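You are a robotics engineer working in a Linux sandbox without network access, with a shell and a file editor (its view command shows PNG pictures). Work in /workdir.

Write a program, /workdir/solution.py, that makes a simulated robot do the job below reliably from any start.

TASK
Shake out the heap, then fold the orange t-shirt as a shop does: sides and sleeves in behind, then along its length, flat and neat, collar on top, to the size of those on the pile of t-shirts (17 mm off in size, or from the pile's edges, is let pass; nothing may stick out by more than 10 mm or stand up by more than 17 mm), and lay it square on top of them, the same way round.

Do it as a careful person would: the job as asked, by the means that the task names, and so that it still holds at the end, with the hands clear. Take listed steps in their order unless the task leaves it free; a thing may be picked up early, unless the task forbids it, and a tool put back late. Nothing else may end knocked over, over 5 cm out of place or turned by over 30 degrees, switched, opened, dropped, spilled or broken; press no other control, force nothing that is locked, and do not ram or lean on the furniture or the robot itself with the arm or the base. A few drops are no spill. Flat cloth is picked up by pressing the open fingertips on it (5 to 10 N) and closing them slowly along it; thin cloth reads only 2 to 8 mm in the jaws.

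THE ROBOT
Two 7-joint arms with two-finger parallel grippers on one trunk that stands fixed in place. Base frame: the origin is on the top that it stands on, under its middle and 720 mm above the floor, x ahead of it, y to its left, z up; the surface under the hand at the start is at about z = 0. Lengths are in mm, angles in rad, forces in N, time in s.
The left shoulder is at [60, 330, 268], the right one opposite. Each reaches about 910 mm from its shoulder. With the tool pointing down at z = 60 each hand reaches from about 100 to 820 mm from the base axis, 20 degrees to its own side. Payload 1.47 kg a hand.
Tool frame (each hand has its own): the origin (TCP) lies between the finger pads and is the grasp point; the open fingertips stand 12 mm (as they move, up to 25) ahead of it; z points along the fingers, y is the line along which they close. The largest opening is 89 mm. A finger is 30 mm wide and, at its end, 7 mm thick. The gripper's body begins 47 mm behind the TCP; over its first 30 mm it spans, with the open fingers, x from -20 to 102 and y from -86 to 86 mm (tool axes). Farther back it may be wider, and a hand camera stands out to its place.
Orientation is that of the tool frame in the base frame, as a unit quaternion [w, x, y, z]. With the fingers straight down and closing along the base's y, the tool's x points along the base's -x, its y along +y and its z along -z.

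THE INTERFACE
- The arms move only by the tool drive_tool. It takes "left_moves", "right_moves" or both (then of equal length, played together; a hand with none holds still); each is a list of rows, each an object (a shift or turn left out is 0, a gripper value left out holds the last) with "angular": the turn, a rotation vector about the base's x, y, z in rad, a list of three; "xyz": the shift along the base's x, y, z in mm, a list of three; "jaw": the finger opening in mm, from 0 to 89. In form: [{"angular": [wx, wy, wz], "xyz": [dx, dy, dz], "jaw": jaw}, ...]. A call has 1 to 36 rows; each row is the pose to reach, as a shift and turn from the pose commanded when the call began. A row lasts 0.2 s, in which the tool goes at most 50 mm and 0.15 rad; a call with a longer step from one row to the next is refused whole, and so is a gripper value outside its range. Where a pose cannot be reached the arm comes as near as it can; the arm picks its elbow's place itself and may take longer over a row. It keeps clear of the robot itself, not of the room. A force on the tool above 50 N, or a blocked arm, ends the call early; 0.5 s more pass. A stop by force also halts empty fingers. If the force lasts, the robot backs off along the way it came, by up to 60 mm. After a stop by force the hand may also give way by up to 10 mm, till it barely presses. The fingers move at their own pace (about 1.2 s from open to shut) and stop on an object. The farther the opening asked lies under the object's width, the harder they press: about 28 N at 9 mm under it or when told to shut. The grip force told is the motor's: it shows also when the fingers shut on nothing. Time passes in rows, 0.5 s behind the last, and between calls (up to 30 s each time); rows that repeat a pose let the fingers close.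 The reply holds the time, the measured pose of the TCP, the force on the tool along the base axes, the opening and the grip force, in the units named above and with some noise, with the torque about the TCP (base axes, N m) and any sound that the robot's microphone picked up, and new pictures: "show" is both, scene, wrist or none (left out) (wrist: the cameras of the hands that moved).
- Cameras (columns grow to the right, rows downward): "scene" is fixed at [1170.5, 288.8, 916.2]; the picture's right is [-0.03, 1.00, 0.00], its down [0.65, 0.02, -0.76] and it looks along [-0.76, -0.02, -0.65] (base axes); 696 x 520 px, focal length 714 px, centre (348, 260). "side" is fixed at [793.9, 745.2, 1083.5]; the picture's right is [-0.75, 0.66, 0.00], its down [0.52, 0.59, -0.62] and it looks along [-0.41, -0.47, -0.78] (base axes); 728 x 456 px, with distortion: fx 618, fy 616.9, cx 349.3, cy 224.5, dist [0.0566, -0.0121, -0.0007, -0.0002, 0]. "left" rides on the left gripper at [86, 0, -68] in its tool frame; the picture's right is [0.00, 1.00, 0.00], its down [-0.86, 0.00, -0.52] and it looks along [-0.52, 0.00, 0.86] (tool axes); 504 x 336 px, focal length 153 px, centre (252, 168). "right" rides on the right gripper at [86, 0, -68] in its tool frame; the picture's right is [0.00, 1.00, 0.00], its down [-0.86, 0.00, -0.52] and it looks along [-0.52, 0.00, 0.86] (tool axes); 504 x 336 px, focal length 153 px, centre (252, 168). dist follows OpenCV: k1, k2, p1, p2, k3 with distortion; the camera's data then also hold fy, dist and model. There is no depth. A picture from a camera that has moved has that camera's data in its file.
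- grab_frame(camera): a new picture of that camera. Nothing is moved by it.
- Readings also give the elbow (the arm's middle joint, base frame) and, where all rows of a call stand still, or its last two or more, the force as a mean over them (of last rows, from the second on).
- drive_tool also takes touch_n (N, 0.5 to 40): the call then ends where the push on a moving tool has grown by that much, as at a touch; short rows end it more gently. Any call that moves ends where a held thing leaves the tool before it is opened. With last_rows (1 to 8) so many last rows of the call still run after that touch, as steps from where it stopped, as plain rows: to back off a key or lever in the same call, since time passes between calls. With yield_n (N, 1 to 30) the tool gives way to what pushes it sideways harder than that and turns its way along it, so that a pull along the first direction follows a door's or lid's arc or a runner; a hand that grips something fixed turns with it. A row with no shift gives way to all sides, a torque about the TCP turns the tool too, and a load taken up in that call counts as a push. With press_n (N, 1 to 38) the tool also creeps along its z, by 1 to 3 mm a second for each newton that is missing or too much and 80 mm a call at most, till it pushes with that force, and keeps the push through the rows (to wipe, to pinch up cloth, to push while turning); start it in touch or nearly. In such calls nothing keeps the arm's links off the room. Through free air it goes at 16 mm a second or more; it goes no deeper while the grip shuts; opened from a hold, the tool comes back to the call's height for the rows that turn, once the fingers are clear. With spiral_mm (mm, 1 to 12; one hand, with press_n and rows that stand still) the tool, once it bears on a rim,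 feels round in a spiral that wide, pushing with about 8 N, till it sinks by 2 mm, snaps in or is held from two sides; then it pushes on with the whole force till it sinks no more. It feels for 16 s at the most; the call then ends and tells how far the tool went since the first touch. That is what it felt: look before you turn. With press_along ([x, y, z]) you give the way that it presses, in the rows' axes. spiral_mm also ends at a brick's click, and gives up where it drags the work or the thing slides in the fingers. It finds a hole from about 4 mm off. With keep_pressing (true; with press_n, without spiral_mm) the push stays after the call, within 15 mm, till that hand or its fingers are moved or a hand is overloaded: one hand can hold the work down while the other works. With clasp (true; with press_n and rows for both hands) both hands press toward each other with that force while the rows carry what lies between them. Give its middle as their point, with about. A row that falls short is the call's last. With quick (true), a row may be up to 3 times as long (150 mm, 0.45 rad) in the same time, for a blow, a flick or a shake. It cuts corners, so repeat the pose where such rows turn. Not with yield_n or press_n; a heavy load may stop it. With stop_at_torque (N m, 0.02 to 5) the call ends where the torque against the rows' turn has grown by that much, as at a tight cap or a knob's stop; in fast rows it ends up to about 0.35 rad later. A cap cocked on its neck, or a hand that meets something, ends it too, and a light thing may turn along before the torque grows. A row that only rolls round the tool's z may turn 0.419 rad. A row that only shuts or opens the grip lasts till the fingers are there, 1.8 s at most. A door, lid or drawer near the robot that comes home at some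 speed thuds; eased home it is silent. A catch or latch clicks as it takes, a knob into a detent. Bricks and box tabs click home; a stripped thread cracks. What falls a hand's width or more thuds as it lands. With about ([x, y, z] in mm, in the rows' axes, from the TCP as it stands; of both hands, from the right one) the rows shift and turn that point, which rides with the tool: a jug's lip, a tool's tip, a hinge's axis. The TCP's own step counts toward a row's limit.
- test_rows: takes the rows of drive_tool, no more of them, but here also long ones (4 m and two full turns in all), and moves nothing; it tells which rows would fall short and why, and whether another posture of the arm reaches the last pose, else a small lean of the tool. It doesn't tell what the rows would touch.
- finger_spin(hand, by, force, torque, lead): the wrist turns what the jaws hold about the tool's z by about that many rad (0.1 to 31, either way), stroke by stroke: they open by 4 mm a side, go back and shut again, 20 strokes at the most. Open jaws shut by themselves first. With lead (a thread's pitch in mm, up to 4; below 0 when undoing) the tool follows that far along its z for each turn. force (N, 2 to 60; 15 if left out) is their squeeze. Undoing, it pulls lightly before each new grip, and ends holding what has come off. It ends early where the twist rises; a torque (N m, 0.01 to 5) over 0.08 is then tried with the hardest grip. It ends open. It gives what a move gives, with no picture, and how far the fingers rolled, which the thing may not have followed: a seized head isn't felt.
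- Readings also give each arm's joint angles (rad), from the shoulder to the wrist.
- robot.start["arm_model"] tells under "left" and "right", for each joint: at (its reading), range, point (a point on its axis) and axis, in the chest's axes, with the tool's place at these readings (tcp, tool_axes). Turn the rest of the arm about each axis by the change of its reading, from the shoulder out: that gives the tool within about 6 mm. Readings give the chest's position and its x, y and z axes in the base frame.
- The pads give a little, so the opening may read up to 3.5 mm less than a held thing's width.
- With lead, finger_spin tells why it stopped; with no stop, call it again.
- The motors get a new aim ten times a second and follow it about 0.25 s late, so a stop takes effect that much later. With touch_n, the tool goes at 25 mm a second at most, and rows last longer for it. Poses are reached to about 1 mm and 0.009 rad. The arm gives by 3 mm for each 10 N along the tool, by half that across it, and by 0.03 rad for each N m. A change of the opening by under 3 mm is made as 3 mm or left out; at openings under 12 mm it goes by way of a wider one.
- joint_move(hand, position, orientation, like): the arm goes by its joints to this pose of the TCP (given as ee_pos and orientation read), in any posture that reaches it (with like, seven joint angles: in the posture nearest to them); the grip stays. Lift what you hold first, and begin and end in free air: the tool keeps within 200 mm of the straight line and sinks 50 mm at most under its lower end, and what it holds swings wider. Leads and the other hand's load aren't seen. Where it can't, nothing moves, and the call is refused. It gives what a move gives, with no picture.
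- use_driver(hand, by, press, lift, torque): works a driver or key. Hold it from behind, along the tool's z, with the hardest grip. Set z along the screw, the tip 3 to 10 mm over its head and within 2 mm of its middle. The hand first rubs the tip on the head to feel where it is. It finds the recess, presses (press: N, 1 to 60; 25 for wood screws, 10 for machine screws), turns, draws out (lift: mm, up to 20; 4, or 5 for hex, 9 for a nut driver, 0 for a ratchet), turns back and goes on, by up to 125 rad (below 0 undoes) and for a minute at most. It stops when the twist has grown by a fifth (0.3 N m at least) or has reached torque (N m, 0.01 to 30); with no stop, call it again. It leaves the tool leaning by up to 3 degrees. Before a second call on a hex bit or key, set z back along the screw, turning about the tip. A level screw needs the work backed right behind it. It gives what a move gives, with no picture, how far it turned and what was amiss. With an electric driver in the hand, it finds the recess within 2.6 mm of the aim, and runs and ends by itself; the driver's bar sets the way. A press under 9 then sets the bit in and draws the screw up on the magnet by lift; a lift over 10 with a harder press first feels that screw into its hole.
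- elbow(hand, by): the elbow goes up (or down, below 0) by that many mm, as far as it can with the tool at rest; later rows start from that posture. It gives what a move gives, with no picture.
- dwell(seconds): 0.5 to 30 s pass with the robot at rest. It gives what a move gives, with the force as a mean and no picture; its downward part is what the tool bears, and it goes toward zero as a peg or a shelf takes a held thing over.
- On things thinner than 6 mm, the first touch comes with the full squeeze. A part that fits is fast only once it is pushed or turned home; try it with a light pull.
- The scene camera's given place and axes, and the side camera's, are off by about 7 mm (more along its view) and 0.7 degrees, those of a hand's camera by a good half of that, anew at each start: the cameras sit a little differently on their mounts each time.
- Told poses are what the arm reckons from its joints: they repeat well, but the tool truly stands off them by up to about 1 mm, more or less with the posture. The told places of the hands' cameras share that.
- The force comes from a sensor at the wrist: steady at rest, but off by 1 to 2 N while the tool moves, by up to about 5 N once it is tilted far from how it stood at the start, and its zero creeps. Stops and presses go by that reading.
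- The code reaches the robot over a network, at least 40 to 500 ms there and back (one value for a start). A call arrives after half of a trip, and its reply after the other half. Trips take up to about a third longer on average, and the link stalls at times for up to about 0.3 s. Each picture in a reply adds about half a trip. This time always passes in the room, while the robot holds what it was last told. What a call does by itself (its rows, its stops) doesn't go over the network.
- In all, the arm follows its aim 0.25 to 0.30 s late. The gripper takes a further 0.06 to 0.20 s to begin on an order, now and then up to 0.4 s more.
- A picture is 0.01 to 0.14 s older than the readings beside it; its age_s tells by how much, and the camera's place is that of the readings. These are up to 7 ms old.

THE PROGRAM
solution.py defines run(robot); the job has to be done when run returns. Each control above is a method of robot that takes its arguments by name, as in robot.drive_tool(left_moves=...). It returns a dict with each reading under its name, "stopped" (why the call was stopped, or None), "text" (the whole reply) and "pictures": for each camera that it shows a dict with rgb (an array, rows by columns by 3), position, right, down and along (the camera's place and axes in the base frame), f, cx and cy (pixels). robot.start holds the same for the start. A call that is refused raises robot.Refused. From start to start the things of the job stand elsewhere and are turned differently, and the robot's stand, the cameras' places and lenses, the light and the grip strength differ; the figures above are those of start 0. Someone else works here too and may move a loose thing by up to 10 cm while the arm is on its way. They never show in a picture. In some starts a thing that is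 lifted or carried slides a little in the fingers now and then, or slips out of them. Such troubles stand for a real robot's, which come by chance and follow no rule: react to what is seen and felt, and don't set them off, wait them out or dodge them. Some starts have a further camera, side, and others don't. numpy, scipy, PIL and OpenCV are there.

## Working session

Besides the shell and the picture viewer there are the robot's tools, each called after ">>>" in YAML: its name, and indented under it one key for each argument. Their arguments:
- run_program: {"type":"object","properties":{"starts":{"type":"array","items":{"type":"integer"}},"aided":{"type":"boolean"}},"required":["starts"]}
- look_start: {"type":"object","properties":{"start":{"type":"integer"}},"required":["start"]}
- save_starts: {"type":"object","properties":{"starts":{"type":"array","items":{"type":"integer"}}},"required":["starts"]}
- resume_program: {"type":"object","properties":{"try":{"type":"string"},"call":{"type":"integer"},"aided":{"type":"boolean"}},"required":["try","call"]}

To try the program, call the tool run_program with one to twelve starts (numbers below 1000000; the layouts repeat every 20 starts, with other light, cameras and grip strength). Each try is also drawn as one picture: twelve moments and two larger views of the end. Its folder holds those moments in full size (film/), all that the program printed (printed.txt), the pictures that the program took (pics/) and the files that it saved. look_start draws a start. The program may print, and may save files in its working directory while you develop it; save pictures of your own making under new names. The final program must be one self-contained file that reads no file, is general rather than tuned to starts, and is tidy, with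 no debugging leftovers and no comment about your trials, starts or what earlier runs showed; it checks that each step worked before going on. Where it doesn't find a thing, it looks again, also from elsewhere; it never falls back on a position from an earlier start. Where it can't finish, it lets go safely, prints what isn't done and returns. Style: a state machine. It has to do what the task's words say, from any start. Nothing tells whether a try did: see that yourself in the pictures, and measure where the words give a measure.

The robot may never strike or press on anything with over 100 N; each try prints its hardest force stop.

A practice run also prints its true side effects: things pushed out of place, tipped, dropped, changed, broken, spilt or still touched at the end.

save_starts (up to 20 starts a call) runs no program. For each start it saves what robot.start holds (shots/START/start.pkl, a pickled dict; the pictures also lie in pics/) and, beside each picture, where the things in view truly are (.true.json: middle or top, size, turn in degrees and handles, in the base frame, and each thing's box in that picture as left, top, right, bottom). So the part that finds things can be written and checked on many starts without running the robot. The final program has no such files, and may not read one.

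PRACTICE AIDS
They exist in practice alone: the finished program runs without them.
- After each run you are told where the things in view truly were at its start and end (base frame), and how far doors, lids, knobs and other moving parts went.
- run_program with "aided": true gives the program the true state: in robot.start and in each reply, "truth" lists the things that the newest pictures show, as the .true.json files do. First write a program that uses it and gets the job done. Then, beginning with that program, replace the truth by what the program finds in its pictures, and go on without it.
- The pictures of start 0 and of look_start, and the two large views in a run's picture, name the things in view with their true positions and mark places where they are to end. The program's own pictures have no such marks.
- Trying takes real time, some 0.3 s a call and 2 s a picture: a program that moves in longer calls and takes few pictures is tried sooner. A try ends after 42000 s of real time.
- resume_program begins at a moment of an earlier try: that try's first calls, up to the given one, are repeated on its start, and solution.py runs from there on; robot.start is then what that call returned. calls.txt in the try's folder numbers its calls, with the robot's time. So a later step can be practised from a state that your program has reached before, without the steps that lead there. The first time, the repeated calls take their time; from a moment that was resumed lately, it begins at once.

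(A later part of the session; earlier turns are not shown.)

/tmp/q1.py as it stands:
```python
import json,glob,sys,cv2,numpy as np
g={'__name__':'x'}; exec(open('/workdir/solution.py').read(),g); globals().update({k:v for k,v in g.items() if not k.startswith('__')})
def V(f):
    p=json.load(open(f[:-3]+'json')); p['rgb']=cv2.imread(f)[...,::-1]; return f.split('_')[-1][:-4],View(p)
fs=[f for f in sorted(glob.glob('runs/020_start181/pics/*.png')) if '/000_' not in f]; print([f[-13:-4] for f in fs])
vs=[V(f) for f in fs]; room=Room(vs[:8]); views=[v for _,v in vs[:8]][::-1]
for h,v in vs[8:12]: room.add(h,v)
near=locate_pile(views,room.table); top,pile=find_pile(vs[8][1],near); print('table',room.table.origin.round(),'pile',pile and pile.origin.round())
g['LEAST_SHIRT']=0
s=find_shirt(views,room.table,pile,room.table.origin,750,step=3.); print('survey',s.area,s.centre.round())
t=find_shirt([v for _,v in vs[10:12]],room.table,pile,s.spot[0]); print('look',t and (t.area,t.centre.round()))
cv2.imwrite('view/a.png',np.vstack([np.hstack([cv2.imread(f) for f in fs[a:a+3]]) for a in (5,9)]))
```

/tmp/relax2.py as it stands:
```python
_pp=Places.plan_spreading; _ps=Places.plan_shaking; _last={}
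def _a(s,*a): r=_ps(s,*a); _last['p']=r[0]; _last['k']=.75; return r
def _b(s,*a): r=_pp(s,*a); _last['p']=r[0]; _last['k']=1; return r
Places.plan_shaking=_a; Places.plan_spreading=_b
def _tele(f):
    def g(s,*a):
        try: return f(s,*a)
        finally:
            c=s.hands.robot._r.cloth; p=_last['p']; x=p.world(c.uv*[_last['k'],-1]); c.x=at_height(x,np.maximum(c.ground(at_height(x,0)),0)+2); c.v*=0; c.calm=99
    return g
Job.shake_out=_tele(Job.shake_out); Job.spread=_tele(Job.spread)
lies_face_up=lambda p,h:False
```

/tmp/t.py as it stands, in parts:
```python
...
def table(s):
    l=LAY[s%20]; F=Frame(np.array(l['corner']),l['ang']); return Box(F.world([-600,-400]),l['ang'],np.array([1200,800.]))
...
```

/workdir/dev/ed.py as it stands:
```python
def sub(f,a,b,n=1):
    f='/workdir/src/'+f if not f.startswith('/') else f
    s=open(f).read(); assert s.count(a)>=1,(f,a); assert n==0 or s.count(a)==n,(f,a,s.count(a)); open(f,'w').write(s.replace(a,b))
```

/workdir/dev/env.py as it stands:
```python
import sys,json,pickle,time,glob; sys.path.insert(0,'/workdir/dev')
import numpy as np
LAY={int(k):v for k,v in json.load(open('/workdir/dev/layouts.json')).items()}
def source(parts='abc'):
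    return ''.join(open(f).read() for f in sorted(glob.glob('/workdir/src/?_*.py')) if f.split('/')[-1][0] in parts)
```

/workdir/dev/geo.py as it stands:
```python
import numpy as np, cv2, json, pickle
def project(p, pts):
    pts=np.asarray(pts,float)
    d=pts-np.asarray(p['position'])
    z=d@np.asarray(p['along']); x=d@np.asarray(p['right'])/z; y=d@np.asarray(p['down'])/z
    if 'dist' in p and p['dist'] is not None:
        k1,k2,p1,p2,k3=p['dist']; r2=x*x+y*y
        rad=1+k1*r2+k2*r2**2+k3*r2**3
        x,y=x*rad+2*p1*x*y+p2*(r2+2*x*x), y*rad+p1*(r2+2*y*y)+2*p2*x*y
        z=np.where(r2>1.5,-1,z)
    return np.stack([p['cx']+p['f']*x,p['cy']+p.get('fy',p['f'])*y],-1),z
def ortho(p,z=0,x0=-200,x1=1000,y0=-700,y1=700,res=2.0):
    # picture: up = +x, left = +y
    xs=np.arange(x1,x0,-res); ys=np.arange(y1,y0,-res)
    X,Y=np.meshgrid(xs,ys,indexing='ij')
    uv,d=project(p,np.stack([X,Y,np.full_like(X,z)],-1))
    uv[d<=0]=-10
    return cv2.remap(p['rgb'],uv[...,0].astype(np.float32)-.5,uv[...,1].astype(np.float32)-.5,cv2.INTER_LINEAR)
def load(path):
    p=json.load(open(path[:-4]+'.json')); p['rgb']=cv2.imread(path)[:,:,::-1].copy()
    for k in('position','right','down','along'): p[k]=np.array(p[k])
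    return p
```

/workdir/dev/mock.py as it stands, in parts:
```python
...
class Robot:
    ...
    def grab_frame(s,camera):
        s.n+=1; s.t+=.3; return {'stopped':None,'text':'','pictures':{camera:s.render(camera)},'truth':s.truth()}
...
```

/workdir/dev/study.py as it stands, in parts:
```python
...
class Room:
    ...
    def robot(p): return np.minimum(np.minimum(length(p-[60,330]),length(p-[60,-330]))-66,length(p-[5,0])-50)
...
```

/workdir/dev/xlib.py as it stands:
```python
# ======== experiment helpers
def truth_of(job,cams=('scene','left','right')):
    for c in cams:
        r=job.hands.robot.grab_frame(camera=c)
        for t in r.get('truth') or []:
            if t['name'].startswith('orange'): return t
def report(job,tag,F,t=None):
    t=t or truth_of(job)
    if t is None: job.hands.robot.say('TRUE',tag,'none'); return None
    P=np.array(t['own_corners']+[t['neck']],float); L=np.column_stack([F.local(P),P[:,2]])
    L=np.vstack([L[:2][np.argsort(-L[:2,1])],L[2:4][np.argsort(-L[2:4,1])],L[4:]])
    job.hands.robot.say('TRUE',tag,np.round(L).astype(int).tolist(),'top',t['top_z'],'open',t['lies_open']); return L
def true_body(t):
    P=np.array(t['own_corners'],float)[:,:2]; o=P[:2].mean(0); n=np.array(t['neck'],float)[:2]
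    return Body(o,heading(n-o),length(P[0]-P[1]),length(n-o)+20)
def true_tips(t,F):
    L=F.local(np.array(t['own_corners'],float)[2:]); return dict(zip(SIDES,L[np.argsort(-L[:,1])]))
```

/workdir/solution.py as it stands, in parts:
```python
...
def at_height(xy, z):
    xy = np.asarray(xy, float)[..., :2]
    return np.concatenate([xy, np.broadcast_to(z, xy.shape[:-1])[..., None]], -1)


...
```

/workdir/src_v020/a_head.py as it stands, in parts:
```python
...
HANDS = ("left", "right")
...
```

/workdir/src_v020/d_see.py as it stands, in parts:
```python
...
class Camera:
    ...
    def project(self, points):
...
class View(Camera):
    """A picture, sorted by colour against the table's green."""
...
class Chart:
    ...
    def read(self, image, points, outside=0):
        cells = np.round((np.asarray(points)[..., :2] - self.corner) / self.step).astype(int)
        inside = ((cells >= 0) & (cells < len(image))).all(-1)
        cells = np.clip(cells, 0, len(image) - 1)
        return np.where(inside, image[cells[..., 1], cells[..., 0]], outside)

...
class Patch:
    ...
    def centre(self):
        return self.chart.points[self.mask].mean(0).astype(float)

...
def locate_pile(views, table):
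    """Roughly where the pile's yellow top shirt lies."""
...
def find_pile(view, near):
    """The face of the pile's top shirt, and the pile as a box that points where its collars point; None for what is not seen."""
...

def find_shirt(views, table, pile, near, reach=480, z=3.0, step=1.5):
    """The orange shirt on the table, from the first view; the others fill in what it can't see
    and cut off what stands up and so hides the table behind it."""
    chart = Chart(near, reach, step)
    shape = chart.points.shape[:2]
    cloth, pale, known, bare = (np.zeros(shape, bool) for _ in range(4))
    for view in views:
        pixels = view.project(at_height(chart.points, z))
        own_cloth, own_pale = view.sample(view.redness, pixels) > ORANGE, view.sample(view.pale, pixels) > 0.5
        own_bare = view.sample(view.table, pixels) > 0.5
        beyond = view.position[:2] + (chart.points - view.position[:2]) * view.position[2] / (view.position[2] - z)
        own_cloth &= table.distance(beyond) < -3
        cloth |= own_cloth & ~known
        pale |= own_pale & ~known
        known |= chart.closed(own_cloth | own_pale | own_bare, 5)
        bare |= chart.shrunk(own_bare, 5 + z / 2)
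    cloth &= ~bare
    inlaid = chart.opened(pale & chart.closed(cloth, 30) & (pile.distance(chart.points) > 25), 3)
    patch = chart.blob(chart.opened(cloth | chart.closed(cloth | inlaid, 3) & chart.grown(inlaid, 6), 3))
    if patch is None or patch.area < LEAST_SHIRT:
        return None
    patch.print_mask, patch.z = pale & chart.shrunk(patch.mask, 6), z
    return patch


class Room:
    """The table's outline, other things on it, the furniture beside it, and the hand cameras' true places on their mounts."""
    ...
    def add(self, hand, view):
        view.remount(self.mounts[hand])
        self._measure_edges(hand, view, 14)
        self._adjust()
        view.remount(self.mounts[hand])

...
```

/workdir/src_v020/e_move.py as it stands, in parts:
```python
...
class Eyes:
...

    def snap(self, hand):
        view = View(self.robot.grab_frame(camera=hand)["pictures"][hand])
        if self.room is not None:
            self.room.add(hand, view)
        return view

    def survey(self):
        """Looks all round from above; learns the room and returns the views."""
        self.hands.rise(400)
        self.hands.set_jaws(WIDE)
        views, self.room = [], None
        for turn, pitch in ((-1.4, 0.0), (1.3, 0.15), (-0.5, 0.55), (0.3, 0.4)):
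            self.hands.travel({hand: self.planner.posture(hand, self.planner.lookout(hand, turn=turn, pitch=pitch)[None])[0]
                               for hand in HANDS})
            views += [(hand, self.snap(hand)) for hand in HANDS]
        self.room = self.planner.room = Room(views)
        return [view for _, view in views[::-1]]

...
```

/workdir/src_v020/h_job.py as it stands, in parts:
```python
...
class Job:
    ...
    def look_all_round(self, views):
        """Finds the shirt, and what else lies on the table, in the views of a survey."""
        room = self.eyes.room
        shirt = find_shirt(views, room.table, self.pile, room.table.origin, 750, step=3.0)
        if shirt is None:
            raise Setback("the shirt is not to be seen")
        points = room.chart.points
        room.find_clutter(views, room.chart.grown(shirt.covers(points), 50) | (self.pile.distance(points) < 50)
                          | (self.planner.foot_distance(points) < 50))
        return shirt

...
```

View /workdir/view/a.png

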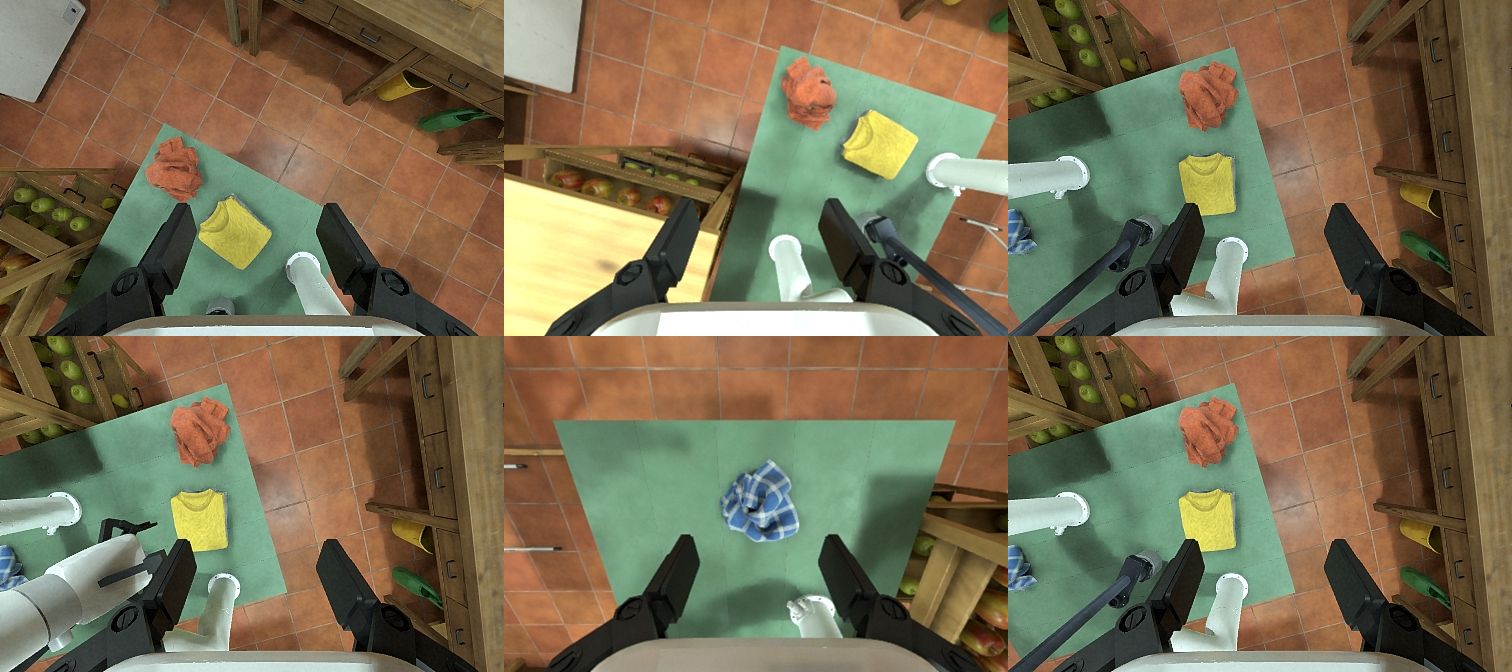

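View /workdir/view/b.png

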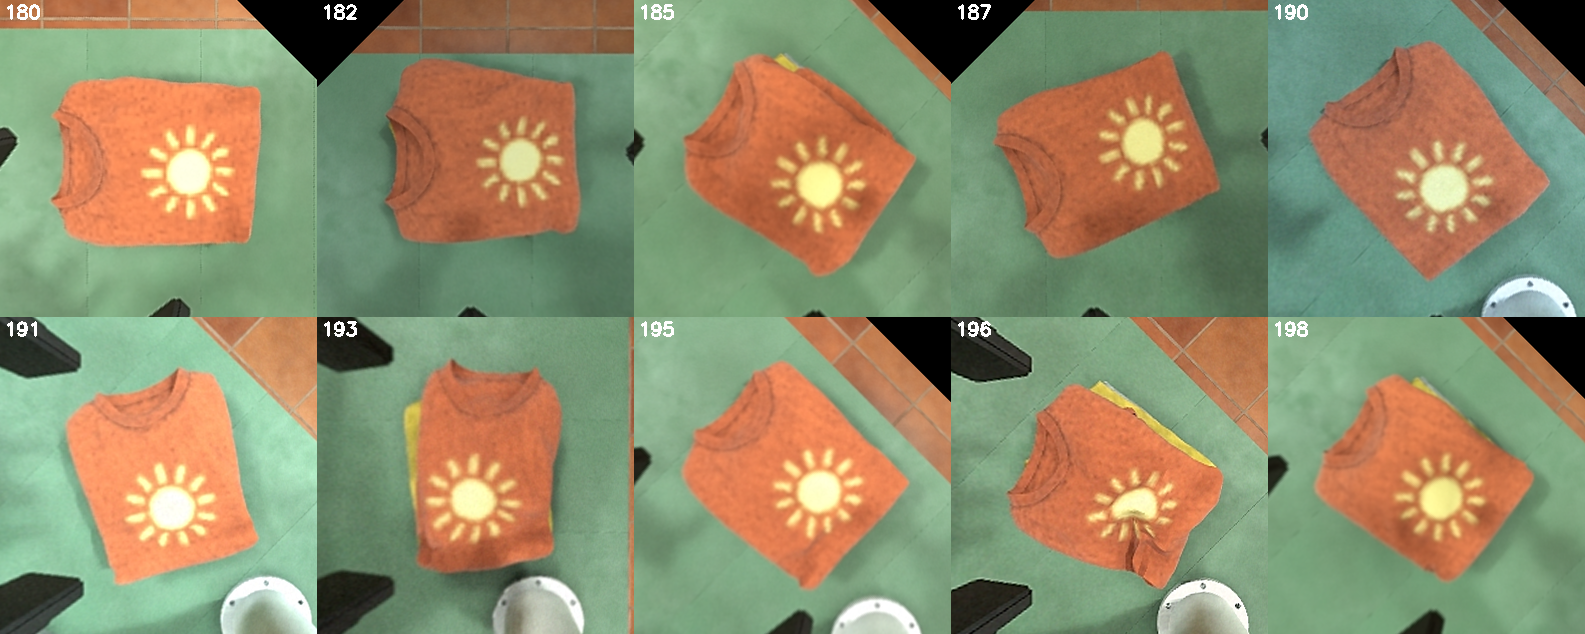

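```bash
cd /workdir; cat > /tmp/e4.py <<'E'
exec(open('/workdir/dev/ed.py').read())
sub('e_move.py','''        views, self.room = [], None
''','''        views = []
''')
sub('e_move.py','''            views += [(hand, self.snap(hand)) for hand in HANDS]
''','''            views += [(hand, self._view(hand)) for hand in HANDS]
''')
sub('e_move.py','''    def snap(self, hand):
        view = View(self.robot.grab_frame(camera=hand)["pictures"][hand])
        if self.room is not None:
            self.room.add(hand, view)
        return view
''','''    def _view(self, hand):
        return View(self.robot.grab_frame(camera=hand)["pictures"][hand])

    def snap(self, hand):
        view = self._view(hand)
        self.room.add(hand, view)
        return view
''')
E
python3 /tmp/e4.py; cat > /tmp/q2.py <<'E'
exec(open('/tmp/q1.py').read().split('for h,v in vs[8:12]')[0])
print('table0',room.table.origin.round(),room.table.size.round(),np.degrees(room.table.angle).round())
near=locate_pile(views,room.table)
for h,v in vs[8:10]: room.add(h,v)
top,pile=find_pile(vs[8][1],near); print('table',room.table.origin.round(),room.table.size.round(),'pile',pile.origin.round())
s=find_shirt(views,room.table,pile,room.table.origin,750,step=3.); print('survey',s and (s.area,s.centre.round(),s.spot))
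for h,v in vs[8:12]: print(h,v.position.round(),v.axes[2].round(2))
E
timeout 40 python3 /tmp/q2.py | tail -8; sed -n '/^class Room/,$p' src/d_see.py | sed -n 1,62p
```

```text
['/006_left', '007_right', '/011_left', '012_right', '/016_left', '017_right', '/020_left', '022_right', '/024_left', '025_right', '/029_left', '030_right', '/036_left', '037_right', '/041_left', '042_right', '/048_left', '049_right']
table0 [ 11. 146.] [ 805. 1209.] 45.0
table [ 12. 146.] [ 803. 1209.] pile [ 265. -134.]
survey (np.float64(31599.0), array([-328.,  487.]), (array([-334.58634518,  497.39301313]), np.float64(267.0)))
left [ 292. -155.  322.] [-0.2   0.2  -0.96]
right [ 471. -232.  562.] [-0.12 -0.06 -0.99]
left [-358.  521.  341.] [ 0.21 -0.21 -0.96]
right [ 471. -234.  565.] [-0.12 -0.07 -0.99]
class Room:
    """The table's outline, other things on it, the furniture beside it, and the hand cameras' true places on their mounts."""

    def __init__(self, views):
        self.mounts = {hand: np.zeros(6) for hand in HANDS}
        self.edge_points = []
        self.table = self._rough_table([view for _, view in views])
        for reach in (45, 20):
            self.edge_points = []
            for hand, view in views:
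                self._measure_edges(hand, view, reach)
            self._adjust()
            for hand, view in views:
                view.remount(self.mounts[hand])
        self.chart = Chart([200, 0], 1100, 10.0)
        self.furniture = ndimage.distance_transform_edt(~self._find_furniture([view for _, view in views]), 10.0) - 5
        self.clutter = None

    def find_clutter(self, views, known):
        """Marks those parts of the table that no view shows bare and that no known thing accounts for."""
        pixels = [view.project(at_height(self.chart.points, 0)) for view in views]
        bare = np.any([view.sample(view.table, p) > 0.5 for view, p in zip(views, pixels)], 0)
        taken = self.chart.opened(~bare & ~known & (self.table.distance(self.chart.points) < -10), 10)
        taken[0, 0] = True
        self.clutter = ndimage.distance_transform_edt(~taken, 10.0) - ndimage.distance_transform_edt(taken, 10.0)

    def clutter_distance(self, points):
        return self.chart.read(self.clutter, points, 500.0)

    def furniture_distance(self, points):
        cells = np.moveaxis((points[..., :2] - self.chart.corner) / self.chart.step, -1, 0)
        return ndimage.map_coordinates(self.furniture, cells[::-1], order=1, mode="nearest")

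    def add(self, hand, view):
        view.remount(self.mounts[hand])
        self._measure_edges(hand, view, 14)
        self._adjust()
        view.remount(self.mounts[hand])

    @staticmethod
    def _rough_table(views):
        chart = Chart([0, 0], 1300, 6.0)
        green, other = (np.zeros(chart.points.shape[:2]) for _ in range(2))
        for view in views:
            pixels = view.project(at_height(chart.points, 0))
            green += view.sample(view.table, pixels)
            other += view.sample(view.redness > ORANGE, pixels)
        top = chart.blob(chart.opened((green > 0.5) & (green > other), 20))
        if top is None:
            raise Setback("the table is not to be seen")
        edge = top.outline[chart.read(cv2.dilate(other, chart.disc(20)), top.outline) > 0.5]

        def rectangle(angle):
            local = Frame(np.zeros(2), angle).local(top.outline)
            low, high = np.percentile(local, [2, 98], 0)
            return Box(Frame(np.zeros(2), angle).world((low + high) / 2), angle, high - low)

        return max(map(rectangle, np.radians(np.arange(0, 90, 0.5))),
                   key=lambda box: np.exp(-(box.distance(edge) / 15) ** 2).sum())

    def _sides(self, spacing):
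        """For each side of the table: its number, points along it, and the way out."""
```

```bash
cd /workdir; cat > /tmp/e5.py <<'E'
exec(open('/workdir/dev/ed.py').read())
sub('d_see.py','z=3.0, step=1.5):','z=3.0, step=1.5, witnesses=1):')
sub('d_see.py','''    and cut off what stands up and so hides the table behind it."""''','''    and cut off what stands up and so hides the table behind it. As many views as witnesses must show it orange."""''')
sub('d_see.py','''    for view in views:
        pixels = view.project(at_height(chart.points, z))
''','''    sightings = np.zeros(shape, int)
    for view in views:
        pixels = view.project(at_height(chart.points, z))
''')
sub('d_see.py','''        cloth |= own_cloth & ~known
''','''        sightings += own_cloth
        cloth |= own_cloth & ~known
''')
sub('d_see.py','''    cloth &= ~bare
''','''    cloth &= ~bare & (sightings >= witnesses)
''')
sub('h_job.py','750, step=3.0)','750, step=3.0, witnesses=2)')
E
python3 /tmp/e5.py; cat src/?_*.py > solution.py; cat > /tmp/q3.py <<'E'
exec(open('/tmp/q1.py').read().split("fs=[f")[0])
for d in sys.argv[1:]:
    vs=[V(f) for f in [f for f in sorted(glob.glob(d+'/pics/*.png')) if '/000_' not in f][:10]]; room=Room(vs[:8]); views=[v for _,v in vs[:8]][::-1]
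    near=locate_pile(views,room.table)
    for h,v in vs[8:10]: room.add(h,v)
    pile=find_pile(vs[8][1],near)[1]
    print(d[-3:],[s and (int(s.area),s.centre.round().tolist()) for w in(1,2) for s in [find_shirt(views,room.table,pile,room.table.origin,750,step=3.,witnesses=w)]],flush=True)
E
export OMP_NUM_THREADS=1; (timeout 50 python3 /tmp/q3.py runs/020_start18? runs/020_start190 > /tmp/o1 2>&1 & timeout 50 python3 /tmp/q3.py runs/020_start19[1-8] > /tmp/o2 2>&1; wait); cat /tmp/o1 /tmp/o2; grep -n "\.snap\|room = None\|room is" solution.py
```

```text
180 [(31500, [419.0, 309.0]), (31392, [419.0, 309.0])]
181 [(31599, [-328.0, 487.0]), (30564, [538.0, 2.0])]
182 [(30267, [662.0, 276.0]), (30258, [662.0, 276.0])]
185 [(30429, [554.0, -10.0]), (30429, [554.0, -10.0])]
187 [(30708, [676.0, 278.0]), (30645, [676.0, 278.0])]
190 [(30141, [521.0, 27.0]), (30141, [521.0, 27.0])]
191 [(30600, [453.0, 76.0]), (30546, [454.0, 76.0])]
193 [(31095, [533.0, -262.0]), (31095, [533.0, -262.0])]
194 [(34596, [-382.0, 542.0]), (30438, [459.0, 13.0])]
195 [(30609, [448.0, 68.0]), (30591, [448.0, 68.0])]
196 [(30627, [549.0, 19.0]), (30537, [549.0, 19.0])]
198 [(30159, [601.0, -60.0]), (30159, [601.0, -60.0])]
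380:        self.room = None
395:        if self.room is not None:
1077:        self.room = None
1120:        return [self.snap(hand), self.snap(other_hand(hand))]
1586:        Where room is scarce they smooth the fold for a shorter way."""
1621:        if any(has_moved(thing, view) for view in map(self.eyes.snap, plan.keys) for thing in things):
```

```bash
cd /workdir; export OMP_NUM_THREADS=1; dev/build.sh /tmp/sol.py dev/xlib.py dev/xtra.py dev/x5.py /tmp/relax2.py; (timeout 330 python3 dev/mock.py /tmp/sol.py 51 > /tmp/mock.out 2>&1 &); python3 - <<'E'
import glob,json,collections,os
G=collections.defaultdict(list)
for f in sorted(glob.glob('runs/*/log.jsonl')):
    L=[json.loads(l) for l in open(f)]; L=[e for e in L if e['call']!='say' and 'real' in e]
    if L: G[f.split('/')[1][:3]].append((L[-1]['n'],round(L[-1]['real']),round(max((e['r'].get('t') or 0) for e in L))))
for k,v in G.items(): print(k,len(v),'calls,real,robot t:',sorted(v,key=lambda x:x[1])[len(v)//2],'min',min(v,key=lambda x:x[1]))
E
```

```text
006 8 calls,real,robot t: (25, 118, 41) min (25, 91, 33)
007 12 calls,real,robot t: (96, 4832, 243) min (59, 3049, 166)
010 12 calls,real,robot t: (160, 7137, 353) min (37, 1946, 88)
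011 12 calls,real,robot t: (157, 7199, 312) min (116, 5232, 240)
012 12 calls,real,robot t: (175, 7123, 371) min (78, 4464, 169)
013 12 calls,real,robot t: (187, 7506, 462) min (159, 4874, 387)
017 12 calls,real,robot t: (136, 5850, 385) min (135, 4808, 348)
018 12 calls,real,robot t: (136, 6075, 395) min (135, 5355, 356)
019 12 calls,real,robot t: (136, 5806, 412) min (138, 4940, 385)
```

```bash
cd /workdir; ls runs | sed 's/_start.*//; s/_.*//' | uniq -c | tr '\n' ' '; echo; for d in $(ls -d runs/00[1-589]* runs/01[4-6]* 2>/dev/null | awk -F_ '!s[$1]++'); do echo "$d: $(tail -1 $d/calls.txt 2>/dev/null) | $(grep -o 'real [0-9]*' $d/printed.txt | tail -1)"; done; for i in $(seq 1 64); do pgrep -f dev/mock.py >/dev/null || break; sleep 5; done; tail -8 /tmp/mock.out | cut -c1-170
```

```text
      1 002       2 003       1 004      12 005       8 006      12 007       1 008       1 009      12 010      12 011      12 012      12 013       1 014       1 015       1 016      12 017      12 018      12 019      12 020 
runs/002_start2: 10 15.0 s grab_frame | 
runs/003_start2: 9 16.4 s grab_frame | 
runs/004_start2:  | 
runs/005_start1: 30 53.8 s grab_frame | 
runs/008_start1: 6 16.3 s dwell | 
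runs/009_start9: 6 15.9 s dwell | 
runs/014_start49: 18 20.4 s grab_frame | 
runs/015_start62: 18 19.2 s grab_frame | 
runs/016_start49: 18 20.4 s grab_frame | 
=== start 51
shake_out: the shirt slipped from the fingers
Not done well: the shirt is folded, but it lies 47 mm off the pile's edges, and its size is not that of the others, and a part of it sticks out.
=== 51: t=216 active=58 real=274 worst=(15, 'arms', 123) on pile: [-84. -89.] [112. 104.] neck [104.  -9.]
```

```bash
cd /workdir; python3 - <<'E'
exec(open('/workdir/dev/ed.py').read())
sub('d_see.py','        self.clutter = None\n','        self.clutter = np.full(self.furniture.shape, 500.0)\n')
E
cat src/?_*.py > solution.py; cp solution.py dev/sol021.py; diff dev/sol020.py solution.py | grep -c '^[<>]'; OMP_NUM_THREADS=1 timeout 40 python3 /tmp/q3.py runs/020_start181 runs/020_start194; grep -nE "truth|[^_]open\(|imwrite|savez|pickle|start [0-9]" solution.py; grep -n "print(" solution.py | cut -c1-110; tail -3 solution.py
```

```text
24
181 [(31599, [-328.0, 487.0]), (30564, [538.0, 2.0])]
194 [(34596, [-382.0, 542.0]), (30438, [459.0, 13.0])]
1733:                print(f"{state}: {setback}")
1739:                    print("Not done: the shirt is not " + self.UNDONE.get(state, "spread out, folded or l
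1908:        print("Not done well: the shirt is folded, but " + ", and ".join(found) + "." if found else "The 

def run(robot):
    Job(robot).run()
```

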